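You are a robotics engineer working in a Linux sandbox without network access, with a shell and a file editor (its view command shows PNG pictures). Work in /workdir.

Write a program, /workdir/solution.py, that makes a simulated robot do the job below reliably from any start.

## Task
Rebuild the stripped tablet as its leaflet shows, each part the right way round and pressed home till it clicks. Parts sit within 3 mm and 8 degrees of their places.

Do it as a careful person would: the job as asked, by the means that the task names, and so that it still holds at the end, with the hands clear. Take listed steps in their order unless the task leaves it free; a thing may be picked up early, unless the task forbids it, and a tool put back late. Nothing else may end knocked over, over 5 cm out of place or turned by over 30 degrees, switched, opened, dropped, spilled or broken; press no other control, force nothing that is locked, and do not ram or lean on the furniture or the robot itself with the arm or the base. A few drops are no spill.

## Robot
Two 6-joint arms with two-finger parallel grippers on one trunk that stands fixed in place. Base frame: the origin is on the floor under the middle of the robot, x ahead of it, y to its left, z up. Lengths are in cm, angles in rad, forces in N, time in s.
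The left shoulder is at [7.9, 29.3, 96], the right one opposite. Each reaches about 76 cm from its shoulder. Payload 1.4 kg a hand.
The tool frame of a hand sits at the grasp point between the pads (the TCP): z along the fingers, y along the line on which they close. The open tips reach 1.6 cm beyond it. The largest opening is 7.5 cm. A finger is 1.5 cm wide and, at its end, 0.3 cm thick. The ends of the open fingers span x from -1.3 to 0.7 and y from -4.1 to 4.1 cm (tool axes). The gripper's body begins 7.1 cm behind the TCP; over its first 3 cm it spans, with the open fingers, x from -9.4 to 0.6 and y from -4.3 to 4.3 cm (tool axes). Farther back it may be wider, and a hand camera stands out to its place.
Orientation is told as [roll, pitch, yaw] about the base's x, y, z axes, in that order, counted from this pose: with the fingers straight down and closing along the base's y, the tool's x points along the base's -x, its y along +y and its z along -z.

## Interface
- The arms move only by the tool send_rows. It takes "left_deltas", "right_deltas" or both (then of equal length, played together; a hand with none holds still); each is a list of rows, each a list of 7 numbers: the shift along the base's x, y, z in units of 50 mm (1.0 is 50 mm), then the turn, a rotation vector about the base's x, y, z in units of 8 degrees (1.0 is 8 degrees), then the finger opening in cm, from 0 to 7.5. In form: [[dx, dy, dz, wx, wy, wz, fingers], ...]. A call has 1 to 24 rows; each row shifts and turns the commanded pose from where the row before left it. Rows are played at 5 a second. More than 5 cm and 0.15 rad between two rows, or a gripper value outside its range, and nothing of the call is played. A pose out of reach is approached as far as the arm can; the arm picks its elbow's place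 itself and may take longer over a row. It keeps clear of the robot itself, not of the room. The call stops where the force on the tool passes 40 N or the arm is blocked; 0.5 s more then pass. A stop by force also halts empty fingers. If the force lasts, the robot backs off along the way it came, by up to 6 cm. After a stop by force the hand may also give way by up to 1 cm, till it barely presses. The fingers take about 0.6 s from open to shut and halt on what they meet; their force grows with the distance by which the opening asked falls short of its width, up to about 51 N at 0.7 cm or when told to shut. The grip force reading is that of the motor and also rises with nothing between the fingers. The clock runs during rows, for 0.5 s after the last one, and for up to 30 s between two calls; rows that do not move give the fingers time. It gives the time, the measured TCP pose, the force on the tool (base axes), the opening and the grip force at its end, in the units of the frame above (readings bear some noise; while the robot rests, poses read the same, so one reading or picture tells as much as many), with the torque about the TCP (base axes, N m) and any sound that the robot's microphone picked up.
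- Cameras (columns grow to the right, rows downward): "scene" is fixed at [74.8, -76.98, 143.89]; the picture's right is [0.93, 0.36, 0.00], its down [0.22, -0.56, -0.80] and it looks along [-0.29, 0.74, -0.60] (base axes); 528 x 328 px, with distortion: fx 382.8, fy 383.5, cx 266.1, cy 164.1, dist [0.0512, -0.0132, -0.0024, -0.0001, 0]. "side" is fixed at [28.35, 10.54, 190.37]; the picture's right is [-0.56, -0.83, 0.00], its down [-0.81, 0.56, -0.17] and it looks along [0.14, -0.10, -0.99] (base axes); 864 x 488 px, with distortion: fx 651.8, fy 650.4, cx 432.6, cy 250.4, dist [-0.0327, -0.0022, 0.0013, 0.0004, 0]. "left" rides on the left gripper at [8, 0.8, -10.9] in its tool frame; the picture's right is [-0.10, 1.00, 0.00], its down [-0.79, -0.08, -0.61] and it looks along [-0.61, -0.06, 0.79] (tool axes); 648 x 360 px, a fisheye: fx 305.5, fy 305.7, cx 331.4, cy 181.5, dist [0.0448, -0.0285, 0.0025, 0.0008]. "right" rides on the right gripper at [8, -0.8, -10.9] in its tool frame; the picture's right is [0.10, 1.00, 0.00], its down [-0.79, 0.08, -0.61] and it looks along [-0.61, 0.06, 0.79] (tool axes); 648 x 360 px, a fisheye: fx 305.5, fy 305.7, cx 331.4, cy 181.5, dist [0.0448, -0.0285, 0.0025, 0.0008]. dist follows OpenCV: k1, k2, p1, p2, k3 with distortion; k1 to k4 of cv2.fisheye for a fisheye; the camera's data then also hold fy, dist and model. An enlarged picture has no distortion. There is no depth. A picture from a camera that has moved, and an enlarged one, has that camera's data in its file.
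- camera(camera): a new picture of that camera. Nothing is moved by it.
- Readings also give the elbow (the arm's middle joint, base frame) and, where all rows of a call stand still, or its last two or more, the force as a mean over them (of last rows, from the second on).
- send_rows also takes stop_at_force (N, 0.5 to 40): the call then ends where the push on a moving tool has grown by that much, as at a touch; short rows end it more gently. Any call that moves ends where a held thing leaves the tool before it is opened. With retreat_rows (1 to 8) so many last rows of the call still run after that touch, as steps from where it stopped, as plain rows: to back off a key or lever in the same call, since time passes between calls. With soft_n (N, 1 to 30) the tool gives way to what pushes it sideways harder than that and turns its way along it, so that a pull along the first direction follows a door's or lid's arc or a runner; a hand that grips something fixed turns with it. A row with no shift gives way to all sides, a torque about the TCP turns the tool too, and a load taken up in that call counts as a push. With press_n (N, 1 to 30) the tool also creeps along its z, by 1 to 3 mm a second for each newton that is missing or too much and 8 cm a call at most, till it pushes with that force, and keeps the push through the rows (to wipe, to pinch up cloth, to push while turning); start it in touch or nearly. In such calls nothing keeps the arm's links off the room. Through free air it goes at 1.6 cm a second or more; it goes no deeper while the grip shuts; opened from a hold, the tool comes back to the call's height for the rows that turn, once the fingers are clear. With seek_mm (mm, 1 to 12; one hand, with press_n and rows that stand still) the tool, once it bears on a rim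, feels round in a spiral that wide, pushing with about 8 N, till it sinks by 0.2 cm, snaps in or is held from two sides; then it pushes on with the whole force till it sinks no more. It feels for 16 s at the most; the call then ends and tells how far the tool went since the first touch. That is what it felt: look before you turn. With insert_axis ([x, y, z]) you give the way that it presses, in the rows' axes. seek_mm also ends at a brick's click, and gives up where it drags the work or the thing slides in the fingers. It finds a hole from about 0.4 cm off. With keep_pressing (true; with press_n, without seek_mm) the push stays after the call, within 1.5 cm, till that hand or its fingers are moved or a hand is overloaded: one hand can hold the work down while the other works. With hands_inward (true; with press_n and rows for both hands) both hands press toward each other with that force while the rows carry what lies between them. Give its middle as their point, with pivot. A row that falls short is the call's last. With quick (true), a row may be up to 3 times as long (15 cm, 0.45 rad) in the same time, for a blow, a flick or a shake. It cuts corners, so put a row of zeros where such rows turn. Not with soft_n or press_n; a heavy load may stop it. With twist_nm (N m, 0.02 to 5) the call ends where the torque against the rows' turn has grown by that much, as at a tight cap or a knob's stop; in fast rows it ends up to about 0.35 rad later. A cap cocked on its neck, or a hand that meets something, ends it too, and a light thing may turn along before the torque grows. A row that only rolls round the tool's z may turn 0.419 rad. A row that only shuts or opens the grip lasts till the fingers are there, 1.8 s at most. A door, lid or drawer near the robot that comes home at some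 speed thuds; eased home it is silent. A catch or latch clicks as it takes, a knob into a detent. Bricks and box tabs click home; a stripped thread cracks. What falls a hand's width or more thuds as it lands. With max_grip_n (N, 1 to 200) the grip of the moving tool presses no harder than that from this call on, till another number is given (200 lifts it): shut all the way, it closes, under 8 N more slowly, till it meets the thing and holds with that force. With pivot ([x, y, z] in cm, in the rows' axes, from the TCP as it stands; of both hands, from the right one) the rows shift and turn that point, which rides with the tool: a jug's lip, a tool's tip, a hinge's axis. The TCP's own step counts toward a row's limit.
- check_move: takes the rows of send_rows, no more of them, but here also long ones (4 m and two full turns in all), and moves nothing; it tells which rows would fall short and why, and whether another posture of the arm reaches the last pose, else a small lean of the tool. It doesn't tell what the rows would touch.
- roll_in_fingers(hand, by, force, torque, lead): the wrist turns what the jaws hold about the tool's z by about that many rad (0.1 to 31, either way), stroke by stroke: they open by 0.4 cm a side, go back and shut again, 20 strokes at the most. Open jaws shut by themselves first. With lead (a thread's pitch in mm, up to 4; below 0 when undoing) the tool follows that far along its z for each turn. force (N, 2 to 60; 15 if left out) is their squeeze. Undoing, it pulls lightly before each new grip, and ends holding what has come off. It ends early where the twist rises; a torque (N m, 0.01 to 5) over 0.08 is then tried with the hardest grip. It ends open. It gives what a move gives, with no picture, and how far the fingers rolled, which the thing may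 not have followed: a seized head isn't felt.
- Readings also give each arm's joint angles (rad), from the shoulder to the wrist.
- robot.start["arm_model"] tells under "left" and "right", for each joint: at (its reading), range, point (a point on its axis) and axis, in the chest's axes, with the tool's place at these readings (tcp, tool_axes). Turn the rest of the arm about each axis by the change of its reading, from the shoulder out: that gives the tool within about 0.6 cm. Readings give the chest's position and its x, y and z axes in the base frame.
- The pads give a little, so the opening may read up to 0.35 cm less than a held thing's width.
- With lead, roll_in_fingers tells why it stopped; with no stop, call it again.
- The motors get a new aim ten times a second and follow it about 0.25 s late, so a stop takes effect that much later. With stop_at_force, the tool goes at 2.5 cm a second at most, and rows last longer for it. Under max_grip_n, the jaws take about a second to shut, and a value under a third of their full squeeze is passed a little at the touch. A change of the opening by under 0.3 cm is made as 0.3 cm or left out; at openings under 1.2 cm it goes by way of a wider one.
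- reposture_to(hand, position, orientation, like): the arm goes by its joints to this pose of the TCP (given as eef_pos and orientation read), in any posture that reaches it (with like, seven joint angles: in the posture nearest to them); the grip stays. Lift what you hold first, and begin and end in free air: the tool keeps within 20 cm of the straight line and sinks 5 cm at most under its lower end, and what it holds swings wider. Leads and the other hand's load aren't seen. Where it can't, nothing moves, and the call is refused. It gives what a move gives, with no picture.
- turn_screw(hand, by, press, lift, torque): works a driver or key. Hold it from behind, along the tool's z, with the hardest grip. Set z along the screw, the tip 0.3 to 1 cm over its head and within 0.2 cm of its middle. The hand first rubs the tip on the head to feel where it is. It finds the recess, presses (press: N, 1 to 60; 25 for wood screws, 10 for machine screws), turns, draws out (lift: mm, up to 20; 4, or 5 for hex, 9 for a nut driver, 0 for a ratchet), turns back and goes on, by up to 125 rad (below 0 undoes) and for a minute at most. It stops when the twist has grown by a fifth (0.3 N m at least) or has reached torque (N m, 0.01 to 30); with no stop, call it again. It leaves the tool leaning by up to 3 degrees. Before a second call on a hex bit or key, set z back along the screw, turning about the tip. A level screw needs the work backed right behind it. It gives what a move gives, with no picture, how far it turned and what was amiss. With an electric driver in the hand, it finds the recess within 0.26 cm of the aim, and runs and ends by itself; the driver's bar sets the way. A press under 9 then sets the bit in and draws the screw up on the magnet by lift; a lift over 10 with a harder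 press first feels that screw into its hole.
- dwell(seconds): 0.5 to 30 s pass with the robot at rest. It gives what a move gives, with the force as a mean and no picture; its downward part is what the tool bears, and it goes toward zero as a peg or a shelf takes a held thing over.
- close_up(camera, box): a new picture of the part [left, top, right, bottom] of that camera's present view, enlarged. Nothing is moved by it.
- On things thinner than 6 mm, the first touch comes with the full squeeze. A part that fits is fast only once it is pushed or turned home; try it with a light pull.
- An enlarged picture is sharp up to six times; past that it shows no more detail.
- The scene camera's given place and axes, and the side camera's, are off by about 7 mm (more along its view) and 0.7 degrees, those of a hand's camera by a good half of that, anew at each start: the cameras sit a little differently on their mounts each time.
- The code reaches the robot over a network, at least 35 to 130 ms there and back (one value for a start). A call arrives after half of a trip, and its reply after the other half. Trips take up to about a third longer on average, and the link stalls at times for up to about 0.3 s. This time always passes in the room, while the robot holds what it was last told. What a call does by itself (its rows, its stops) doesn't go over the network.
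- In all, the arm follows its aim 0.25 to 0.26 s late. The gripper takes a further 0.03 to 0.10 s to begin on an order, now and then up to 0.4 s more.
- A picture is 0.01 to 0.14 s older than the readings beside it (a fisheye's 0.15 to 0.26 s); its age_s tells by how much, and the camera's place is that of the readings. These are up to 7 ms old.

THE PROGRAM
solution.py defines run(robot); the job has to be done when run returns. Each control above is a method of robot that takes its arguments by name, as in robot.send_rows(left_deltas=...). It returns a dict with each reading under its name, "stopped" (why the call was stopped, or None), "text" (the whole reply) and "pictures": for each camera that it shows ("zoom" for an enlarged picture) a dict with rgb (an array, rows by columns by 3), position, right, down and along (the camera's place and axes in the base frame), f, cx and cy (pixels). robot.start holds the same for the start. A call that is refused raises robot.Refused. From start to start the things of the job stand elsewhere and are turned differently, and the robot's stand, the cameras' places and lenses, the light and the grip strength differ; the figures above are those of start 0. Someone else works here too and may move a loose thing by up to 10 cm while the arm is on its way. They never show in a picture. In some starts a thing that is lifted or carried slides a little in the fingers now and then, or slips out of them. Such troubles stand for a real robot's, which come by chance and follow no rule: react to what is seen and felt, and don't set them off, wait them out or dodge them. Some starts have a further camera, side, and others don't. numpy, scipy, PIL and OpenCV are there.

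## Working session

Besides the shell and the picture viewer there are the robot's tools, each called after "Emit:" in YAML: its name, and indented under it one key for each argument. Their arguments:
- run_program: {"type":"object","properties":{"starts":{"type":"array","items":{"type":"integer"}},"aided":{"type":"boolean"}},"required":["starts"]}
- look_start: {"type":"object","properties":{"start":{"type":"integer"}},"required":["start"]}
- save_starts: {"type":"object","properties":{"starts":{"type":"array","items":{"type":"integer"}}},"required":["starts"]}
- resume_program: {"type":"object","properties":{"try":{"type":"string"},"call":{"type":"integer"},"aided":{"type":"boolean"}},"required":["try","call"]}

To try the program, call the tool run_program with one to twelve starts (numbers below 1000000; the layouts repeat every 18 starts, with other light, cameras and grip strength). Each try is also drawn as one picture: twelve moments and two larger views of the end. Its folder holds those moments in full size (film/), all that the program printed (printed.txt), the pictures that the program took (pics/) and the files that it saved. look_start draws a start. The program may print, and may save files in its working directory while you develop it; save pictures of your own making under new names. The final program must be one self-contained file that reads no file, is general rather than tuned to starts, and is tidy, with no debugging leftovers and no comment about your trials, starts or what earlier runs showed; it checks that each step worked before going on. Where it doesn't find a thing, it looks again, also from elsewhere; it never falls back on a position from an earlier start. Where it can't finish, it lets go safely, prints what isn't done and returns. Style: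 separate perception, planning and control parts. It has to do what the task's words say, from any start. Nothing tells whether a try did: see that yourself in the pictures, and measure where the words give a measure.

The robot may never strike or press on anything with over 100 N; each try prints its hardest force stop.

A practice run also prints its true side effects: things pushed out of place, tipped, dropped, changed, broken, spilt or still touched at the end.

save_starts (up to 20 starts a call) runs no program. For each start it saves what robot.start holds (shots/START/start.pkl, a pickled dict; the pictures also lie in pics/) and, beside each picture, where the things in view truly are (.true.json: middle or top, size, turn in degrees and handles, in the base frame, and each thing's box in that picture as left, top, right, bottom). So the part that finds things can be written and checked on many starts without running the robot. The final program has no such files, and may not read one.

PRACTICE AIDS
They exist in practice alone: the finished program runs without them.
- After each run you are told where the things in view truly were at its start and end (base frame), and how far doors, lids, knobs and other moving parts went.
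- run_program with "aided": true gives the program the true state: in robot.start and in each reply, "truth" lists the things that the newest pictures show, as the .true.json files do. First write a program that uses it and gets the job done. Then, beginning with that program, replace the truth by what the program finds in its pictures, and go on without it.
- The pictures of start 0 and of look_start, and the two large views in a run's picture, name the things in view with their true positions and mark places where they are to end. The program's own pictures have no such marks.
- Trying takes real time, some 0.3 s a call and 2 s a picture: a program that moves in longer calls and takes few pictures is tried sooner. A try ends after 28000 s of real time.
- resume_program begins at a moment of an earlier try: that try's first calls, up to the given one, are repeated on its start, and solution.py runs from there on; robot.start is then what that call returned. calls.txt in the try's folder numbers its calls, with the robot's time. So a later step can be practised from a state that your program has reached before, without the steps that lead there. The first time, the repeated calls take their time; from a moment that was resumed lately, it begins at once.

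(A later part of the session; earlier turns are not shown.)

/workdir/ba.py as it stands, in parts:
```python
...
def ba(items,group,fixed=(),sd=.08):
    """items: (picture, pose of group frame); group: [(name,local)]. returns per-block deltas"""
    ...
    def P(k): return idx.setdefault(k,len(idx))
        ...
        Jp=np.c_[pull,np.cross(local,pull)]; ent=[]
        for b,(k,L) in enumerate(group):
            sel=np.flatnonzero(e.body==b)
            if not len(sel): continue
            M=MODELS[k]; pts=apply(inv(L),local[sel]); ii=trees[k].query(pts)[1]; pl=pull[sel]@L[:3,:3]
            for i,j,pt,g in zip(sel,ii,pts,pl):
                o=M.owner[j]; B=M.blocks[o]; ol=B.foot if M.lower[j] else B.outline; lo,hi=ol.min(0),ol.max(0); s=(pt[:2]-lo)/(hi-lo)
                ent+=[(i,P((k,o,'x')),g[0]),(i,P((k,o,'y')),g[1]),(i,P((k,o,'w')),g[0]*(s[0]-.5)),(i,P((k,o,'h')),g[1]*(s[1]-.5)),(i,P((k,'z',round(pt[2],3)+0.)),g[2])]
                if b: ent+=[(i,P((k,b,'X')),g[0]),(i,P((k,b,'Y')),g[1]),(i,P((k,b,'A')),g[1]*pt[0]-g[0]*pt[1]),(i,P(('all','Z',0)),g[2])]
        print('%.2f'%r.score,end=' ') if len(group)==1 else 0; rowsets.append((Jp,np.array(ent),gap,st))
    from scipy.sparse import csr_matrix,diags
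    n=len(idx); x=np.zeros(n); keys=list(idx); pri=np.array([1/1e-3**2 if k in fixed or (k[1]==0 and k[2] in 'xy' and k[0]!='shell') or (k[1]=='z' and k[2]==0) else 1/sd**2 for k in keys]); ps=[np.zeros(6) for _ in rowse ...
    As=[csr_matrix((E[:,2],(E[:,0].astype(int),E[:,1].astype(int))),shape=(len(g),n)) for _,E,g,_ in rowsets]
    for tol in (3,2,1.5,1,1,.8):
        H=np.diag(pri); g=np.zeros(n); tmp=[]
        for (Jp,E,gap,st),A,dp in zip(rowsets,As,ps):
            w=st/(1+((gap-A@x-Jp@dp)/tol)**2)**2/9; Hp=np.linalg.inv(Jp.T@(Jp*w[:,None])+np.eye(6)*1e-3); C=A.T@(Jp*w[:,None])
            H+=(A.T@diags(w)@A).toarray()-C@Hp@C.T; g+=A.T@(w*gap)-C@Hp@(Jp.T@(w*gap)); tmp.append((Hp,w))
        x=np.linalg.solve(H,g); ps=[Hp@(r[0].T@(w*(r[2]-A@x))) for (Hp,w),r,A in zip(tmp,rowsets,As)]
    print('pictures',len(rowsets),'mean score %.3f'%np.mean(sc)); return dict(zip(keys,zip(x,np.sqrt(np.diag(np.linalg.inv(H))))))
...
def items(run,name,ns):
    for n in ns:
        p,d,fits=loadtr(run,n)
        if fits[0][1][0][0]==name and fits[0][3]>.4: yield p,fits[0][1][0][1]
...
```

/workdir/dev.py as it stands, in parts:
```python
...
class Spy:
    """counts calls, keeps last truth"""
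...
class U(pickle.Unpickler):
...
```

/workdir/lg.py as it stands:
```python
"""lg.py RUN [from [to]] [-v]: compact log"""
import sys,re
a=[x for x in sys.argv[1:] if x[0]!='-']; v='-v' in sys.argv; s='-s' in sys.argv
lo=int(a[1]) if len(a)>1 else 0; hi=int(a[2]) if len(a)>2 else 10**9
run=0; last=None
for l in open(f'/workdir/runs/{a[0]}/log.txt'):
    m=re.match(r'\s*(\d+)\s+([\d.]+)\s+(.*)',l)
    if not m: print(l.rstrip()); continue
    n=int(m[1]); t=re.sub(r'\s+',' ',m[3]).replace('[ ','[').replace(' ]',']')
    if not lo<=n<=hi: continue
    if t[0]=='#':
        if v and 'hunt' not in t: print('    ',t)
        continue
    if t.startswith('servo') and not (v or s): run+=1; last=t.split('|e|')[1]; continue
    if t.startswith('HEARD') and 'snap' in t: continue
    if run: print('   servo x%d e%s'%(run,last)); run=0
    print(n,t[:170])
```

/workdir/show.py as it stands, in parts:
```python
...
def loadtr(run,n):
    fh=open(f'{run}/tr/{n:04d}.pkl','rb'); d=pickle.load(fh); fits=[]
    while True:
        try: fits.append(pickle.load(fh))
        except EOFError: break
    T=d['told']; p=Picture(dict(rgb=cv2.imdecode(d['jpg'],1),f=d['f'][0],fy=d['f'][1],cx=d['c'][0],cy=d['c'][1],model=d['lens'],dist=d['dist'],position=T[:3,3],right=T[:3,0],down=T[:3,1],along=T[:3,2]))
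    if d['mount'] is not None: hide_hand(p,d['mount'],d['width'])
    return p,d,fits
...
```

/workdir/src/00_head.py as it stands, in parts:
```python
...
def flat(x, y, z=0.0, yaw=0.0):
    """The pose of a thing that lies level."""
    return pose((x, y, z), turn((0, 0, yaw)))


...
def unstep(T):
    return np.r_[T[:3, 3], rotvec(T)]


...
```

```bash
cd /workdir; python lg.py 019_start1 -v 186 198 | grep -v "#"; python lg.py 019_start1 -s 484 500; python - <<'E'
import pickle,numpy as np
np.set_printoptions(precision=1,suppress=True,linewidth=200)
def load(run):
    f=open(f'/workdir/runs/{run}/arm.pkl','rb'); out=[]
    while True:
        try: out.append(pickle.load(f))
        except EOFError: return out
for n,side,b,aims,q,play,w in load('019_start1'):
    if 186<=n<=197 or 484<=n<=499: print(n,side,len(aims),'dq',1e3*(q-b),'lag',1e3*(aims[-1]-q), q if n in(187,485) else '')
E
python show.py 019_start10 F 125 127 128
```

```text
187 servo [-0.021 0.021 -0.012 0.009 0.] z 0.24 |e| 0.7
189 servo [-0.018 0.018 -0.011 0.009 -0.] z 0.24 |e| 0.6
191 servo [-0.03 0.023 -0.013 0.006 0.] z 0.10 |e| 0.8
193 landed [0.341 0.014 0.108 -0.005 0.021 -0.001] gap 0.00
195 servo [-0.045 0.023 -0.013 0.007 0.] z 0.13 |e| 1.1
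197 landed [0.365 0.05 0.187 -0.004 0.02 -0.001] gap 0.09
486 servo [0.096 -0.022 0.009 0. -0.008] z 0.14 |e| 2.0
488 servo [0.014 -0.015 0.012 -0. 0.001] z 0.11 |e| 0.5
490 landed [0.215 -0.006 0.073 -0.012 -0.005 0.001] gap 0.06
493 servo [-0.097 0.001 0.009 -0.007 -0.002] z -0.32 |e| 2.0
495 servo [0.042 -0.033 0.009 0.008 -0.] z 0.46 |e| 1.1
497 servo [0.003 -0.037 0.014 -0.001 0.001] z 0.06 |e| 0.8
499 landed [0.224 0.014 0.071 -0.011 -0.005 0.002] gap 0.05
186 left 3 dq [  0.  -15.5  -0.8   0.3  -0.2  -0.6] lag [  1.5 -43.6  -3.8   1.    0.3  -0.8] 
188 left 3 dq [ 0.   4.9  3.1 -4.5 -0.8  0.5] lag [ 1.5 27.1 -7.6  5.8  1.  -2. ] 
190 left 3 dq [ 0.   3.2 -0.3 -0.1  0.1  1.4] lag [ 1.5 29.6 -4.2  1.4  0.1 -2.8] 
192 left 5 dq [ 0.  15.1  0.4 -1.1 -0.5 -0.7] lag [ 1.5 35.4 -4.9  2.4  0.6 -0.7] 
194 left 4 dq [  0.1 -19.6  -2.4   4.    1.2   0.1] lag [  1.4 -40.5  -2.1  -2.7  -1.1  -1.5] 
196 left 5 dq [ 0.  17.6  2.6 -4.4 -0.8  0.8] lag [ 1.5 29.1 -7.1  5.7  1.  -2.2] 
485 left 5 dq [ 26.5  51.6   0.2 -63.3   1.   21.4] lag [ 11.5  33.1 -10.6 -14.1   0.7  13.9] [ 0.6  0.8  1.6  0.5  1.3 -1. ]
487 left 2 dq [ -0.7  -1.8  -1.    2.   -7.8 -10.5] lag [ 0.6  1.4 -9.3  7.3  6.9  8.7] 
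489 left 5 dq [ 0.  15.8  1.8 -2.2 -0.   0.6] lag [ -0.1  37.1 -12.   11.5  -0.9  -2.3] 
491 left 4 dq [ 0.  -5.3 -2.7  2.9 -0.1 -0.3] lag [ -0.1 -39.1  -7.6   6.4  -0.8  -1.4] 
492 left 3 dq [ 0.  -3.2 -0.5  1.5  1.4  0. ] lag [ -0.1 -41.9  -9.7   7.8  -2.3  -1.8] 
494 left 3 dq [  0.  -18.4  -0.8   0.7   0.5  -0.3] lag [ -0.1 -30.8  -9.5   8.6  -1.4  -1.5] 
496 left 4 dq [ 0.  14.   2.2 -5.3 -1.9  0.8] lag [ -0.1  28.8 -12.4  14.6   0.9  -2.6] 
498 left 5 dq [ 0.  13.8  0.7 -1.  -0.2  0.5] lag [ -0.1  37.1 -10.9  10.3  -0.8  -2.3] 
```

View /workdir/v/a.png

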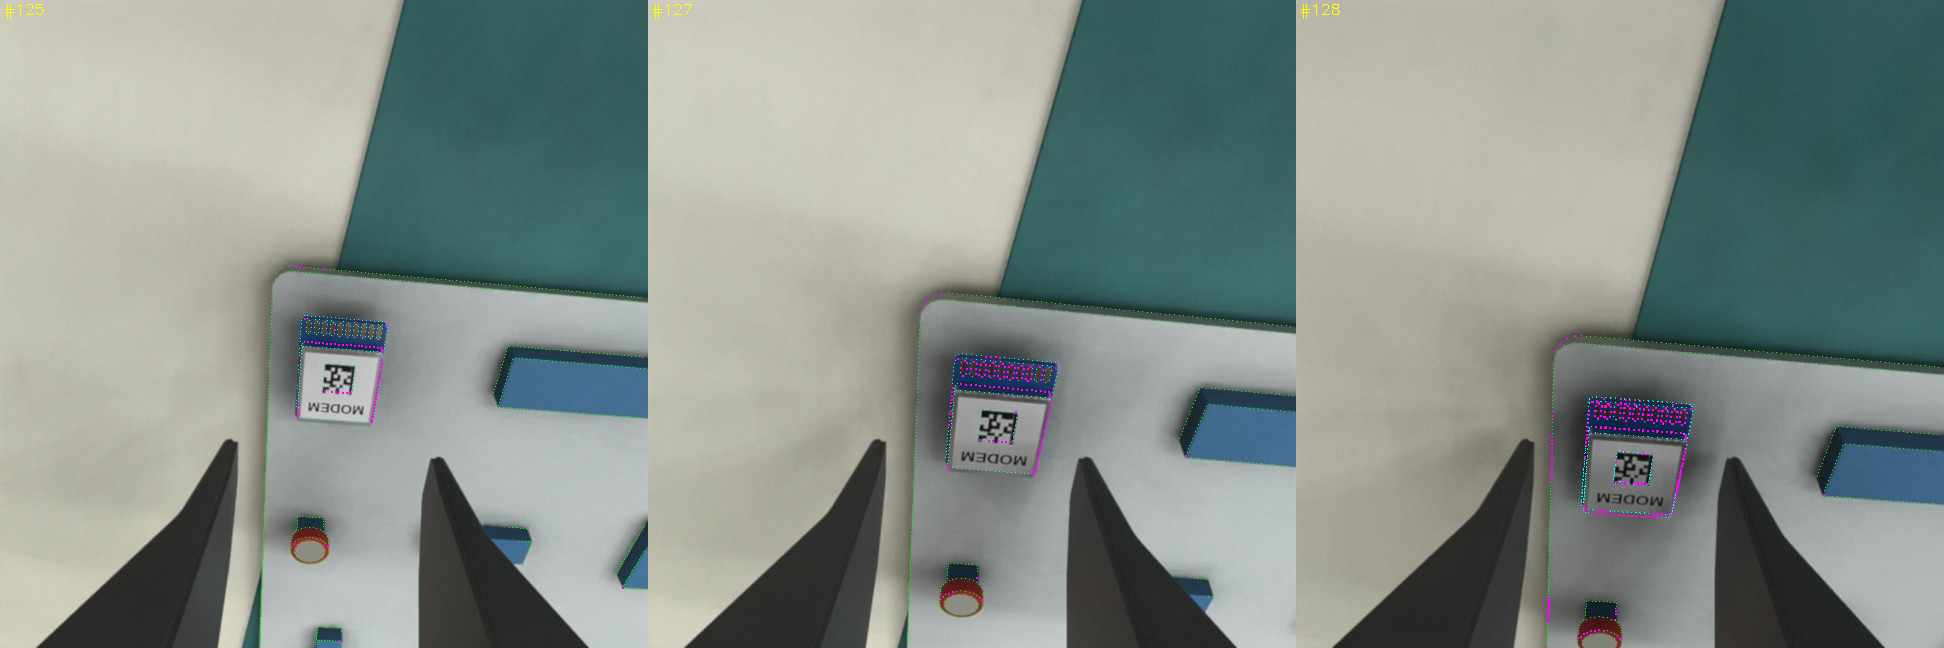

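```bash
cd /workdir; python lg.py 019_start1 -v 150 200 | cut -c1-110 | grep -v servo | tr '\n' '|' | sed 's/  */ /g' | cut -c1-1800; cat > t14.py <<'E'
from show import *
np.set_printoptions(precision=3,suppress=True,linewidth=200)
run='runs/'+sys.argv[1]
for n in map(int,sys.argv[2:]):
    p,d,fits=loadtr(run,n); S=fits[0][1][0][1]; 
    print(n,fits[0][1][0][0],'%.2f'%fits[0][3],'hand',unstep(inv(S)@inv(d['mount']))[:3],[('%.2f'%s,unstep(inv(S)@g[0][1]),'in hand',unstep(inv(d['mount']@g[0][1]))[:3]) for t,g,c,s in fits[1:]])
E
```

```text
 #60 sight 0.24 190| #60 measure main board 0.83 778| #61 sight 0.26 238| #61 measure main board 0.84 784|156 SETBACK the fingers missed the main board|156 route left cost 0.5 + 0.1 pitch 20 at [-0.25 0. -0.11] w 4.0 open 5.6 6.0 final tilt 0.00| #62 sight 0.95 1419| #62 measure main board 0.33 302| #62 measure main board 0.89 788| #63 sight 0.68 773| #63 measure main board 0.86 788| #64 sight 0.94 1094| #64 measure main board 0.86 792| #65 sight 0.94 876| #65 measure main board 0.83 783| #66 sight 0.94 931| #66 measure main board 0.81 682|167 closed w 3.90 tips at [0.054 -0.008 -0.188]| #67 sight 0.82 895| #67 measure main board 0.82 679| #68 sight 0.86 1033| #68 measure main board 0.81 678| #69 sight 0.87 1047| #69 measure main board 0.81 678| #70 sight 0.87 1056| #70 measure main board 0.81 677| #71 sight 0.87 1048| #71 measure main board 0.81 679| #72 sight 0.87 1045| #72 measure main board 0.81 678| #73 sight 0.84 980| #73 measure main board 0.80 668|184 landed [0.33 0.005 0.108 -0.005 0.021 -0.001] gap 0.00| #74 sight 0.87 1034| #74 measure main board 0.81 676| #75 sight 0.85 1015| #75 measure main board 0.82 685| #76 sight 0.87 1025| #76 measure main board 0.82 680| #77 sight 0.83 967| #77 measure main board 0.79 662|193 landed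 [0.341 0.014 0.108 -0.005 0.021 -0.001] gap 0.00| #78 sight 0.87 1017| #78 measure main board 0.82 681| #79 sight 0.83 989| #79 measure main board 0.78 650|197 landed [0.365 0.05 0.187 -0.004 0.02 -0.001] gap 0.09| #80 sight 0.85 1022| #80 measure main board 0.76 637|
```

```bash
cd /workdir; python t14.py 019_start1 72 73 74 76 77 78 79; python show.py 019_start1 F 60 76 77
```

```text
72 shell 0.87 hand [0.56  5.706 0.741] [('0.81', array([ 0.501,  5.714,  0.939,  0.01 ,  0.015, -0.001]), 'in hand', array([ 0.062, -0.01 , -0.197]))]
73 shell 0.84 hand [0.387 5.395 0.026] [('0.80', array([ 0.331,  5.405,  0.221, -0.005,  0.021, -0.001]), 'in hand', array([ 0.059, -0.009, -0.194]))]
74 shell 0.87 hand [0.567 5.717 0.736] [('0.81', array([ 0.509,  5.725,  0.933,  0.01 ,  0.012, -0.001]), 'in hand', array([ 0.061, -0.01 , -0.196]))]
76 shell 0.87 hand [0.542 5.67  0.633] [('0.82', array([ 0.483,  5.678,  0.831,  0.008,  0.014, -0.001]), 'in hand', array([ 0.062, -0.01 , -0.198]))]
77 shell 0.83 hand [0.396 5.405 0.025] [('0.79', array([ 0.342,  5.414,  0.219, -0.005,  0.02 , -0.001]), 'in hand', array([ 0.058, -0.008, -0.193]))]
78 shell 0.87 hand [0.538 5.659 0.596] [('0.82', array([ 0.479,  5.668,  0.794,  0.008,  0.014, -0.001]), 'in hand', array([ 0.062, -0.01 , -0.198]))]
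79 shell 0.83 hand [0.42  5.442 0.107] [('0.78', array([ 0.366,  5.45 ,  0.3  , -0.004,  0.02 , -0.001]), 'in hand', array([ 0.059, -0.008, -0.192]))]
```

View /workdir/v/a.png

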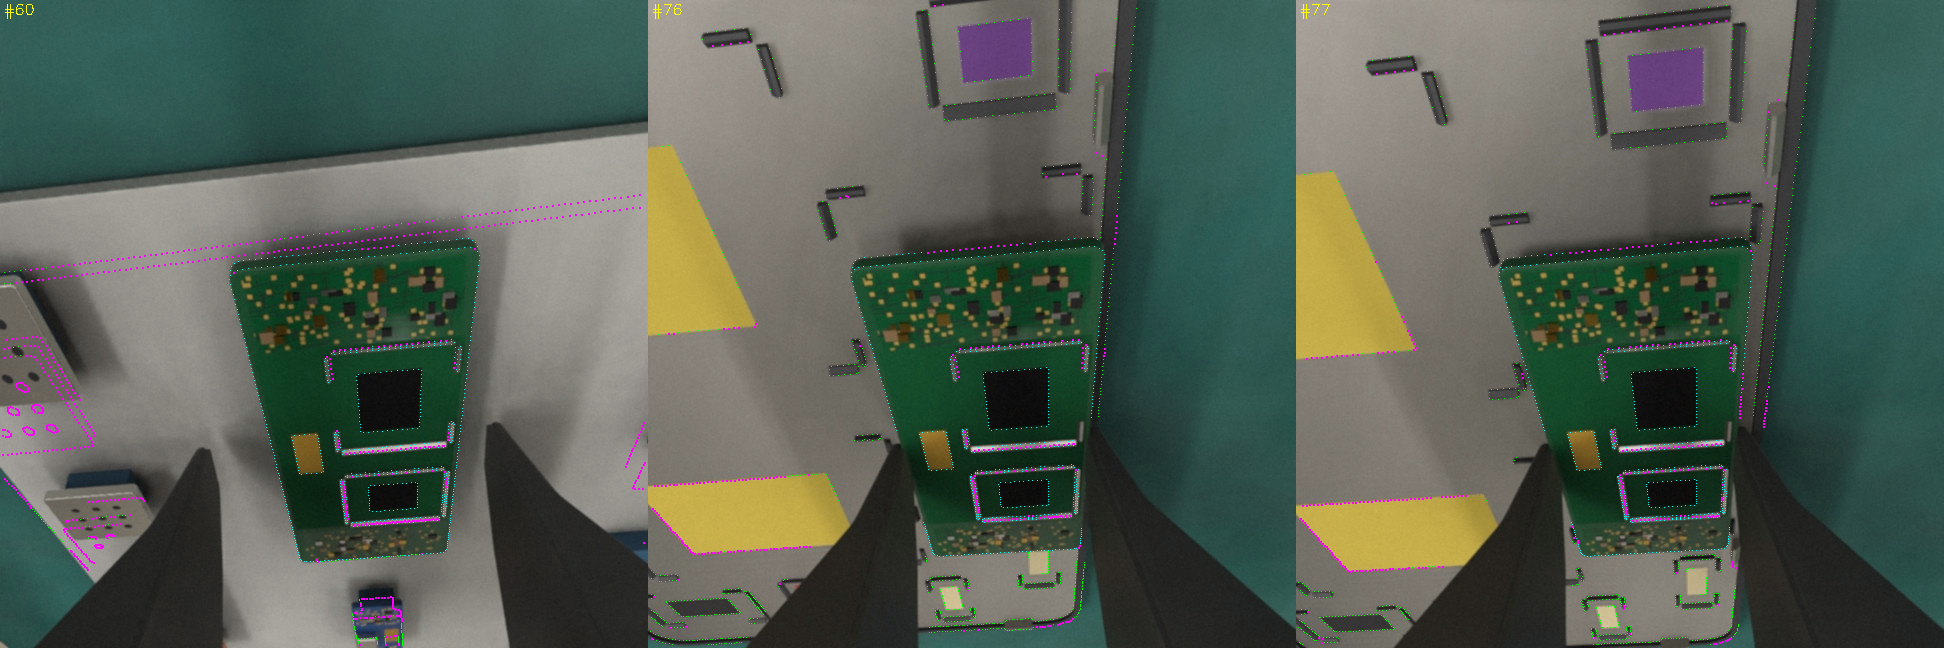

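```bash
cd /workdir; python lg.py 019_start1 0 166 | cut -c1-150; cat > t15.py <<'E'
from dev import *
import sys
class R: start={}; Refused=Exception
def ck(run,n):
    Spy(R); return U(open(f'/workdir/runs/{run}/ck/{n}.pkl','rb')).load()[0]
if __name__=='__main__':
    job=ck(sys.argv[1],int(sys.argv[2])); b=job.arms[0].belief
    ids={}
    for (q,t,a,_,_),e,c in b.sightings[:44]: print(t,ids.setdefault(id(a),len(ids)),q.round(2),e,np.sqrt(np.diag(c))[:3]) if t%2 else 0
E
python t15.py 019_start1 262
```

```text
32 mount left [-0.356 -0.459 0.218]
39 mount right [-0.422 0.458 -0.067]
41 found battery 0.83 [28.472 7.491 74.532] yaw -144 tilt 4
43 found battery 0.93 [34.16 -7.271 75.084] yaw -108 tilt 9
43 CHECKPOINT 43 surveyed pics 30 real 123s cpu 44s
43 == clear battery [28.472 7.491 74.532]
43 route left cost 0.0 + 0.1 pitch 10 at [-0. -0.4 0.26] w 5.6 open 7.2 7.5 [4. -12.5 -0.35 -0. -0. -1.571] tilt 0.00
46 SETBACK the battery is not where it was
50 found battery 0.86 [23.239 12.522 74.12] yaw -149 tilt 0
50 == clear battery [34.16 -7.271 75.084]
50 route left cost 0.1 + 0.1 pitch 10 at [-0. -0.4 0.26] w 5.6 open 7.2 7.5 [8. -12.5 -0.35 -0. -0. -1.571] tilt 0.00
   servo x4 e 0.4
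63 closed w 5.52 tips at [0.018 -0.477 0.336]
70 SETBACK the work is not where it was
70 route left cost 0.0 + 0.1 pitch 10 at [0.007 -0.483 0.347] w 5.7 open 7.3 None [8. -12.5 -0.35 -0. -0. -1.571] tilt 0.00
   servo x2 e 0.9
79 landed [-0.858 -3.899 -1.755 0.023 -0.041 -0.004] gap -1.97
   servo x5 e 0.6
91 landed [-0.961 -5.58 -2.153 0.013 -0.043 0.01] gap -2.33
   servo x3 e 0.8
99 landed [-0.91 -3.333 -2.494 0.041 -0.033 -0.01] gap -2.76
   servo x5 e 1.3
111 landed [-0.879 -3.684 -2.589 0.007 -0.014 -0.015] gap -2.66
   servo x7 e 0.9
127 landed [0.374 -0.304 -0.647 -0.022 0.011 -0.004] gap -0.77
131 lies [0.66 1.074 -0.396 0.075 -0.01 -0.003]
131 CHECKPOINT 131 == fit main board pics 70 real 287s cpu 85s
131 route left cost 0.5 + 0.1 pitch 20 at [-0.25 0. -0.11] w 4.0 open 5.6 6.0 final tilt 0.00
133 SETBACK a tray has moved
133 route left cost 0.6 + 0.1 pitch 20 at [-0.25 0. -0.11] w 4.0 open 5.6 6.0 final tilt 0.00
   servo x7 e 0.7
156 SETBACK the fingers missed the main board
156 route left cost 0.5 + 0.1 pitch 20 at [-0.25 0. -0.11] w 4.0 open 5.6 6.0 final tilt 0.00
1 0 [ 0.57  0.63  1.57  0.93  1.57 -0.12] [ 0.448  1.007  0.048  0.036  0.044 -0.023] [0.008 0.007 0.008]
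3 0 [0.84 0.21 1.92 0.94 1.57 0.16] [ 0.631  1.345 -0.321  0.053  0.032 -0.034] [0.02  0.034 0.037]
5 1 [0.86 0.75 1.47 0.6  1.55 0.58] [ 0.768  1.895 -0.739  0.072  0.034 -0.029] [0.008 0.01  0.018]
7 1 [0.89 0.78 1.53 0.48 1.54 0.62] [ 0.665  1.776 -0.923  0.069  0.033 -0.03 ] [0.006 0.009 0.015]
11 0 [ 1.04  0.52  1.92  0.5   1.47 -0.49] [ 0.98   1.871 -0.572  0.069  0.008 -0.029] [0.026 0.014 0.075]
13 0 [ 1.06  0.56  1.84  0.57  1.48 -0.46] [ 1.039  1.879 -0.569  0.07   0.006 -0.031] [0.031 0.02  0.071]
15 0 [ 1.07  0.6   1.81  0.48  1.48 -0.45] [ 1.103  1.9   -0.87   0.071  0.02  -0.03 ] [0.041 0.044 0.112]
17 0 [ 1.1   0.62  1.83  0.52  1.54 -0.42] [ 1.209  1.912 -0.518  0.074  0.02  -0.03 ] [0.041 0.052 0.136]
19 0 [ 1.07  0.54  1.88  0.46  1.5  -0.45] [ 1.363  2.004 -0.91   0.036  0.062 -0.07 ] [0.033 0.042 0.098]
21 0 [ 1.1   0.64  1.84  0.49  1.53 -0.41] [ 1.728  9.478 -1.498 -0.057 -0.015 -0.092] [0.121 0.165 0.288]
23 0 [ 1.12  0.61  1.82  0.55  1.55 -0.4 ] [ 1.257  1.829 -0.532  0.067  0.014 -0.031] [0.042 0.042 0.129]
25 0 [ 1.12  0.62  1.82  0.53  1.56 -0.41] [ 1.264  1.901 -0.573  0.073  0.017 -0.03 ] [0.039 0.043 0.129]
27 0 [ 1.12  0.56  1.81  0.53  1.56 -0.41] [ 1.507  2.123 -0.787  0.035  0.068 -0.07 ] [0.032 0.033 0.084]
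29 0 [ 1.12  0.63  1.79  0.56  1.55 -0.38] [ 1.287  1.906 -0.647  0.07  -0.011 -0.034] [0.042 0.041 0.113]
31 2 [ 1.02  0.98  1.05  0.74  1.39 -0.51] [ 1.064 -1.517 -1.255  0.075  0.022 -0.02 ] [0.008 0.006 0.007]
33 2 [ 1.01  1.07  0.96  0.73  1.37 -0.5 ] [ 1.111 -1.526 -1.13   0.072  0.021 -0.021] [0.007 0.006 0.007]
35 2 [ 1.01  1.1   0.96  0.73  1.36 -0.5 ] [ 1.121 -1.495 -1.102  0.073  0.02  -0.022] [0.008 0.008 0.009]
37 0 [ 0.53  0.76  1.61  0.55  1.27 -0.98] [ 0.159  1.008 -0.471  0.037  0.049 -0.026] [0.005 0.007 0.008]
43 0 [ 0.53  0.76  1.61  0.55  1.29 -0.99] [ 0.183  1.029 -0.701  0.038  0.049 -0.028] [0.005 0.006 0.008]
45 0 [ 0.53  0.76  1.61  0.55  1.29 -0.99] [ 0.285  0.988 -0.405  0.037  0.045 -0.03 ] [0.005 0.006 0.008]
47 0 [ 0.53  0.76  1.61  0.55  1.29 -0.99] [ 0.184  1.033 -0.671  0.038  0.049 -0.029] [0.005 0.006 0.008]
49 0 [ 0.53  0.76  1.61  0.55  1.29 -0.99] [ 0.197  1.011 -0.675  0.037  0.049 -0.028] [0.005 0.006 0.008]
55 0 [ 0.54  0.77  1.61  0.55  1.29 -0.99] [ 0.192  1.052 -0.728  0.038  0.05  -0.029] [0.005 0.006 0.008]
```

```bash
cd /workdir; python lg.py 019_start3 43 1130 | grep -v "pushed\|CHECKP" | cut -c1-128 | head -175
```

```text
43 found battery 0.86 [41.308 -1.363 74.675] yaw 21 tilt 1
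43 == clear battery [36.697 -13.278 74.414]
43 route right cost 0.0 + 0.1 pitch 10 at [0. 0.4 0.26] w 5.6 open 7.2 7.5 [-12. -12.5 -0.35 -0. -0. -1.571] tilt 0.00
   servo x5 e 0.3
58 closed w 5.54 tips at [-0.012 0.306 0.182]
   servo x2 e 1.1
71 landed [0.118 -0.127 0.253 -0.014 -0.001 0.002] gap 0.19
73 landed [0.117 -0.112 0.234 -0.011 -0.001 0.001] gap 0.18
75 landed [0.11 -0.116 0.225 -0.011 -0.001 0.002] gap 0.18
79 lies [0.066 -0.214 0.394 -0.014 -0. 0.001]
79 == clear battery [41.308 -1.363 74.675]
79 route left cost 0.1 + 0.1 pitch 10 at [0. 0.4 0.26] w 5.6 open 7.2 7.5 [0. -12.5 -0.35 0. 0. 1.571] tilt 0.00
   servo x4 e 0.4
94 closed w 5.52 tips at [0.004 0.457 0.296]
   servo x2 e 0.3
105 landed [0.064 -0.098 0.046 0.016 0.007 -0.001] gap -0.04
109 lies [0.071 -0.073 0. 0. 0. -0.003]
109 route right cost 2.5 + 0.8 pitch 34 at [0.091 -0. -0.11] w 4.0 open 5.6 6.0 final tilt 0.00
   servo x4 e 0.4
124 closed w 3.91 tips at [0.055 0.013 -0.211]
   servo x2 e 0.6
134 landed [-0.037 -0.002 0.084 -0.003 0.001 -0.003] gap 0.07
138 lies [-0.249 0.121 0. 0. 0. -0.005]
138 route left cost 2.7 + 0.2 pitch 28 at [-3.759 0. -0.11] w 4.0 open 5.6 6.0 final tilt 0.00
   servo x2 e 1.1
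153 SETBACK the fingers missed the main board
   servo x1 e 0.8
169 DONE main board [0.032 -0.03 0.11 0. 0. -0.022] TRUE tablet main board [54.2, -2.0, 74.8] yaw -91.0 tilt 0 z [74.6, 75.0]
169 route right cost 0.3 + 0.1 pitch 10 at [0.4 -0. -0.11] w 1.6 open 3.2 3.6 final tilt 0.00
   servo x5 e 1.2
185 closed w 1.51 tips at [0.396 0.01 -0.26]
   servo x6 e 1.0
203 landed [0.027 0.017 0.079 0.003 -0.002 -0.002] gap 0.07
207 lies [-0.012 -0.017 0. 0. 0. 0.001]
   servo x2 e 0.8
219 DONE socket board [-0.012 -0.017 0.11 0. 0. 0.001] TRUE tablet socket board [41.8, -2.0, 74.8] yaw -90.0 tilt 0 z [74.6, 75.
219 route right cost 1.2 + 0.9 pitch 28 at [-0. -0.159 -0.03] w 2.6 open 4.2 4.58 final tilt 0.00
   servo x5 e 1.0
234 closed w 2.52 tips at [0.014 -0.411 -0.178]
   servo x6 e 1.2
254 landed [0.005 -0.05 0.208 -0.009 0.001 0.002] gap 0.20
256 landed [-0.022 -0.009 0.202 -0.008 0.001 0.002] gap 0.19
258 landed [-0.024 -0.007 0.192 -0.007 0. 0.] gap 0.18
262 lies [-0.032 0.131 0. 0. 0. 0.]
   servo x1 e 0.4
273 DONE large can [-0.032 0.131 0.11 0. 0. 0.] TRUE large shield can [54.6, -0.6, 75.0] yaw -90.0 tilt 0 z [74.9, 75.1]
273 route right cost 1.2 + 0.1 pitch 28 at [-0. -0.159 -0.03] w 1.8 open 3.4 3.7800000000000002 final tilt 0.00
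   servo x5 e 0.6
288 closed w 1.70 tips at [0.012 -0.356 -0.087]
   servo x3 e 0.4
300 landed [-0.017 -0.1 0.045 0.001 -0.011 -0.005] gap 0.03
304 lies [-0.002 -0.022 0. 0. 0. -0.]
   servo x1 e 0.4
314 DONE small can [-0.002 -0.022 0.11 0. 0. -0.] TRUE small shield can [54.6, -3.7, 75.0] yaw -90.0 tilt 0 z [74.9, 75.1]
314 route right cost 1.7 + 0.1 pitch 28 at [-0. -0.159 -0.02] w 5.6 open 7.2 7.5 final tilt 0.00
   servo x7 e 0.3
333 closed w 5.54 tips at [0.013 -0.267 -0.093]
   servo x3 e 0.4
345 landed [-0.024 -0.026 0.111 0.016 0.001 0.006] gap 0.09
349 lies [0.03 0.168 0. 0. 0. -0.003]
   servo x3 e 0.8
367 DONE heat sink [0.03 0.168 0.11 0. 0. -0.003] TRUE copper heat sink [54.7, -1.9, 75.3] yaw -90.0 tilt 0 z [75.1, 75.4]
367 route right cost 0.4 + 0.1 pitch 20 at [-0. -0.25 0.01] w 1.4 open 3.0 3.4 final tilt 0.00
   servo x3 e 0.6
378 closed w 1.10 tips at [0.015 -0.383 0.114]
   servo x3 e 1.3
391 landed [-0.056 0.084 -0.004 -0.004 0.005 0.001] gap -0.03
395 lies [0.005 -0.181 0. 0. 0. 0.001]
395 DONE ribbon [0.005 -0.181 0.11 0. 0. 0.001] TRUE tablet ribbon [47.6, -1.9, 75.0] yaw -90.0 tilt 0 z [74.8, 75.2]
395 route right cost 2.4 + 0.2 pitch 34 at [-0. -0.091 0.01] w 2.2 open 3.8 4.2 final tilt 0.00
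   servo x3 e 0.4
406 closed w 2.11 tips at [0.021 -0.103 -0.124]
   servo x7 e 0.6
433 landed [-0.147 0.159 0.062 -0.004 -0.01 -0.] gap 0.05
   servo x5 e 1.0
448 landed [0.015 0.016 0.14 0.001 -0.003 -0.] gap 0.14
450 landed [0.036 -0. 0.037 -0.003 -0. 0.001] gap 0.03
454 lies [0.025 0.031 0. 0. 0. -0.]
   servo x2 e 0.7
471 DONE modem [0.025 0.031 0.11 0. 0. -0.] TRUE modem [50.1, 7.6, 74.8] yaw -90.0 tilt 0 z [74.6, 75.0]
471 route left cost 0.4 + 0.1 pitch 20 at [-0. -0.25 0.15] w 1.1 open 2.7 3.1 final tilt 0.00
   servo x4 e 0.5
484 closed w 1.01 tips at [-0.002 -0.283 -0.048]
   servo x8 e 1.0
508 landed [-0.033 0.006 0.039 -0.004 -0.007 -0.012] gap 0.03
512 lies [0.083 0.174 0. 0. 0. -0.076]
512 route left cost 0.5 + 0.1 pitch 20 at [-0. -0.25 0.15] w 1.1 open 2.7 3.1 final tilt 0.00
   servo x5 e 0.6
528 closed w 1.01 tips at [0.021 -0.294 0.188]
532 SLID [0.019 0.096 -0.007 0.111 0.004 0.017]
534 SETBACK out of reach
534 route left cost 0.0 + 0.0 pitch 13 at [-0.007 -0.388 0.238] w 1.2 open 2.8 None [-4. -1.2 0.02 0. 0. -0.785] tilt 0.00
   servo x3 e 0.5
545 landed [0.081 -0.085 -0.019 -0.004 0.007 -0.013] gap -0.03
549 lies [0.075 -0.088 0. 0. 0. -0.019]
549 route left cost 0.4 + 0.1 pitch 20 at [-0. -0.25 0.15] w 1.1 open 2.7 3.1 final tilt 0.00
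   servo x3 e 0.2
560 closed w 0.98 tips at [-0.005 -0.234 -0.034]
   servo x4 e 0.6
575 landed [0.026 0.087 0.267 0. 0.002 0.001] gap 0.27
577 landed [-0.038 -0.006 0.017 -0.002 0.004 -0.008] gap 0.01
581 lies [-0.032 0.009 0. 0. 0. -0.016]
   servo x2 e 1.2
591 DONE selfie camera [-0.032 0.009 0.11 0. 0. -0.016] TRUE selfie camera [54.9, 4.6, 74.8] yaw -90.0 tilt 0 z [74.6, 75.1]
591 route left cost 0.4 + 0.1 pitch 20 at [-0. -0.25 0.25] w 1.4 open 3.0 3.4 final tilt 0.00
   servo x4 e 0.3
604 closed w 1.30 tips at [-0.009 -0.203 0.236]
   servo x4 e 1.1
618 landed [-0.003 -0.025 -0.001 -0.004 -0.003 0.004] gap -0.01
622 lies [0.005 0.001 0. 0. 0. 0.007]
   servo x4 e 0.7
637 DONE rear camera [0.005 0.001 0.11 0. 0. 0.007] TRUE rear camera [54.4, 7.4, 74.9] yaw -90.0 tilt 0 z [74.6, 75.3]
637 route right cost 0.1 + 0.1 pitch 10 at [-0. -0.4 0.12] w 1.3 open 2.9 3.2752608480661682 final tilt 0.00
   servo x3 e 0.7
650 closed w 1.18 tips at [0.024 -0.375 0.123]
   servo x8 e 1.2
672 landed [0.017 -0.044 0.007 -0.018 0.016 -0.002] gap -0.02
676 lies [-0.006 -0.068 0. 0. 0. 0.004]
676 DONE motor [-0.006 -0.068 0.11 0. 0. 0.004] TRUE vibration motor [47.8, -10.2, 74.8] yaw -89.0 tilt 0 z [74.6, 75.1]
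676 route left cost 3.0 + 0.9 pitch 38 at [-0. -0.08 0.17] w 1.6 open 3.2 3.6 final tilt 0.00
   servo x7 e 0.4
696 closed w 1.49 tips at [-0.017 -0.127 0.211]
   servo x15 e 1.6
741 landed [-0.025 0.017 -0.08 -0.012 0.035 0.035] gap -0.11
743 SETBACK out of reach
743 DONE headphone socket [-0.025 0.017 0.11 0. 0. 0.035] TRUE headphone socket [47.7, -11.1, 74.9] yaw -92.0 tilt 0 z [74.6, 75
743 route left cost 0.2 + 0.0 pitch 10 at [-0.4 0. 0.15] w 1.0 open 2.6 3.0 [-4. -1.2 0.02 0. 0. 0.785] tilt 0.00
   servo x4 e 0.5
757 closed w 0.91 tips at [-0.391 -0. -0.001]
   servo x4 e 0.7
771 landed [0.193 -0.177 0.196 0.007 0.008 0.004] gap 0.18
773 landed [0.098 -0.198 -0.011 0.006 0.012 0.005] gap -0.03
777 lies [0.067 -0.195 0. 0. 0. 0.003]
777 route right cost 0.9 + 0.1 pitch 20 at [-0. -0.25 0.15] w 2.8 open 4.4 4.8 final tilt 0.00
   servo x4 e 0.9
794 SETBACK the antenna is not where it was
849 SETBACK the antenna was not found
903 SETBACK the antenna was not found
957 SETBACK the antenna was not found
1011 SETBACK the antenna was not found
1065 SETBACK the antenna was not found
1119 SETBACK the antenna was not found
```

```bash
cd /workdir; python lg.py 019_start3 -v 774 798 | tr '\n' '|' | sed 's/  */ /g' | cut -c1-1500; awk '$1>=792 && $1<=800' runs/019_start3/log.txt | grep hunt | head
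```

```text
 #278 sight 0.80 1882| #278 measure antenna 0.95 160|777 lies [0.067 -0.195 0. 0. 0. 0.003]|777 route right cost 0.9 + 0.1 pitch 20 at [-0. -0.25 0.15] w 2.8 open 4.4 4.8 final tilt 0.00| #279 sight 0.80 1985| #279 measure antenna 0.98 184| #280 sight 0.78 1517| #280 measure antenna 0.98 184|782 servo [0.123 0.483 -0.012 0.01 0.001] z 0.26 |e| 2.5| #281 sight 0.79 1490| #281 measure antenna 0.98 183|784 servo [0.014 0.181 -0.027 0.003 -0.003] z 0.28 |e| 1.0| #282 sight 0.73 1283| #282 measure antenna 0.94 175|786 servo [-0.161 0.222 -0.016 -0.009 -0.002] z 0.26 |e| 1.0| #283 sight 0.70 1169| #283 measure antenna 0.95 179|788 servo [-0.015 0.222 -0.012 -0.014 -0.001] z -0.10 |e| 0.9| #284 sight 0.75 1188| #284 measure antenna 0.17 27| #284 measure antenna 0.25 39|794 SETBACK the antenna is not where it was| #285 sight 0.72 1920|
 796 1002.0         #285 hunt antenna q=0.36 0.45 42
 796 1002.0         #285 hunt antenna q=0.36 0.48 45
 799 1013.2         #286 hunt antenna q=0.92 0.99 76
 799 1013.2         #286 hunt antenna q=0.92 0.99 76
 799 1013.2         #286 hunt antenna q=0.45 0.55 51
```

```bash
cd /workdir; python show.py 019_start3 f 283 284 285 286 287 272
```

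```text
(no output)
```

View /workdir/v/a.png

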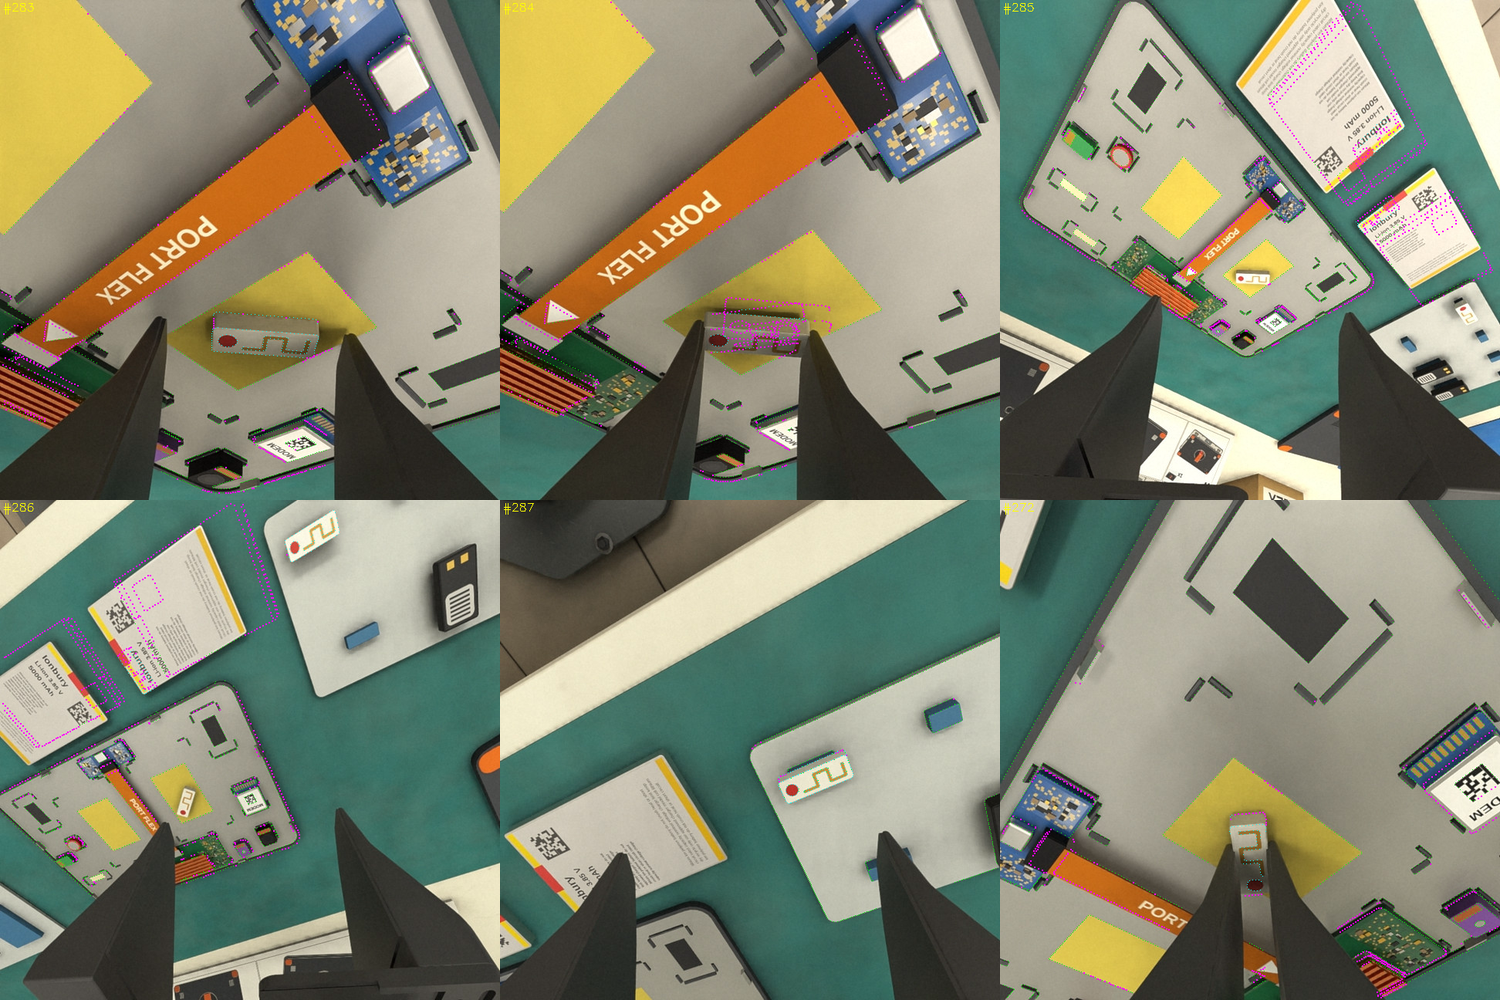

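```bash
cd /workdir; python lg.py 019_start3 -v 132 160 | grep "#" | grep -v sight | tr '\n' '|' | sed 's/  */ /g'; echo; python lg.py 019_start3 -v 506 520 | grep "#" | grep -v sight| tr '\n' '|' | sed 's/  */ /g'; cat > t16.py <<'E'
from ba import *
run='runs/'+sys.argv[1]; n_parts=int(sys.argv[2]); ns=list(map(int,sys.argv[3:]))
g=[('shell',np.eye(4))]+[(s.kind,flat(*s.at)) for s in SEATS[:n_parts]]
import ba as B_
src=__import__('inspect').getsource(ba).replace("(i,P(('all','Z',0)),g[2])","(i,P((k,b,'Z')),g[2])").replace("or (k[1]=='z' and k[2]==0)","or (k[1]=='z' and (k[2]==0 or k[0]!='shell')) or k[2] in('x','y','w','h')")
exec(src)
R=ba(list(items(run,'shell',ns)),g,sd=.15)
for b,(k,_) in enumerate(g):
    if (k,b,'X') in R: print('%-17s'%k,' '.join('%s%+.3f(%.3f)'%(c,*R[(k,b,c)]) for c in 'XYZA'))
E
python t16.py 019_start3 11 270 271 272 274 276 277 278 279 280 281 282 283 284 285
```

```text
 #46 measure main board 0.87 777| #47 measure main board 0.82 729| #48 measure main board 0.58 561| #49 measure main board 0.88 768| #50 measure main board 0.84 756| #51 measure main board 0.85 795|
 #173 measure selfie camera 0.93 52| #174 measure selfie camera 0.90 52| #175 measure selfie camera 0.71 80| #176 measure selfie camera 0.81 85| #177 measure selfie camera 0.68 78| #178 measure selfie camera 0.71 79| #179 measure selfie camera 0.71 79|pictures 13 mean score 0.776
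main board        X+0.008(0.008) Y+0.012(0.014) Z+0.023(0.013) A-0.023(0.002)
socket board      X+0.001(0.005) Y-0.000(0.003) Z+0.014(0.006) A+0.000(0.002)
large can         X-0.052(0.020) Y+0.040(0.036) Z+0.014(0.034) A+0.010(0.026)
small can         X+0.002(0.057) Y+0.005(0.095) Z-0.010(0.095) A+0.011(0.063)
heat sink         X-0.022(0.016) Y-0.054(0.022) Z+0.105(0.018) A-0.003(0.004)
ribbon            X+0.001(0.003) Y-0.152(0.005) Z+0.077(0.005) A+0.001(0.001)
modem             X-0.001(0.004) Y-0.007(0.006) Z+0.019(0.006) A+0.002(0.003)
selfie camera     X+0.000(0.007) Y-0.007(0.017) Z+0.018(0.012) A-0.006(0.013)
rear camera       X+0.002(0.030) Y-0.004(0.028) Z+0.032(0.021) A-0.010(0.024)
motor             X+0.000(0.042) Y-0.001(0.027) Z+0.023(0.038) A+0.001(0.136)
headphone socket  X+0.007(0.040) Y-0.005(0.031) Z+0.026(0.042) A+0.004(0.048)
```

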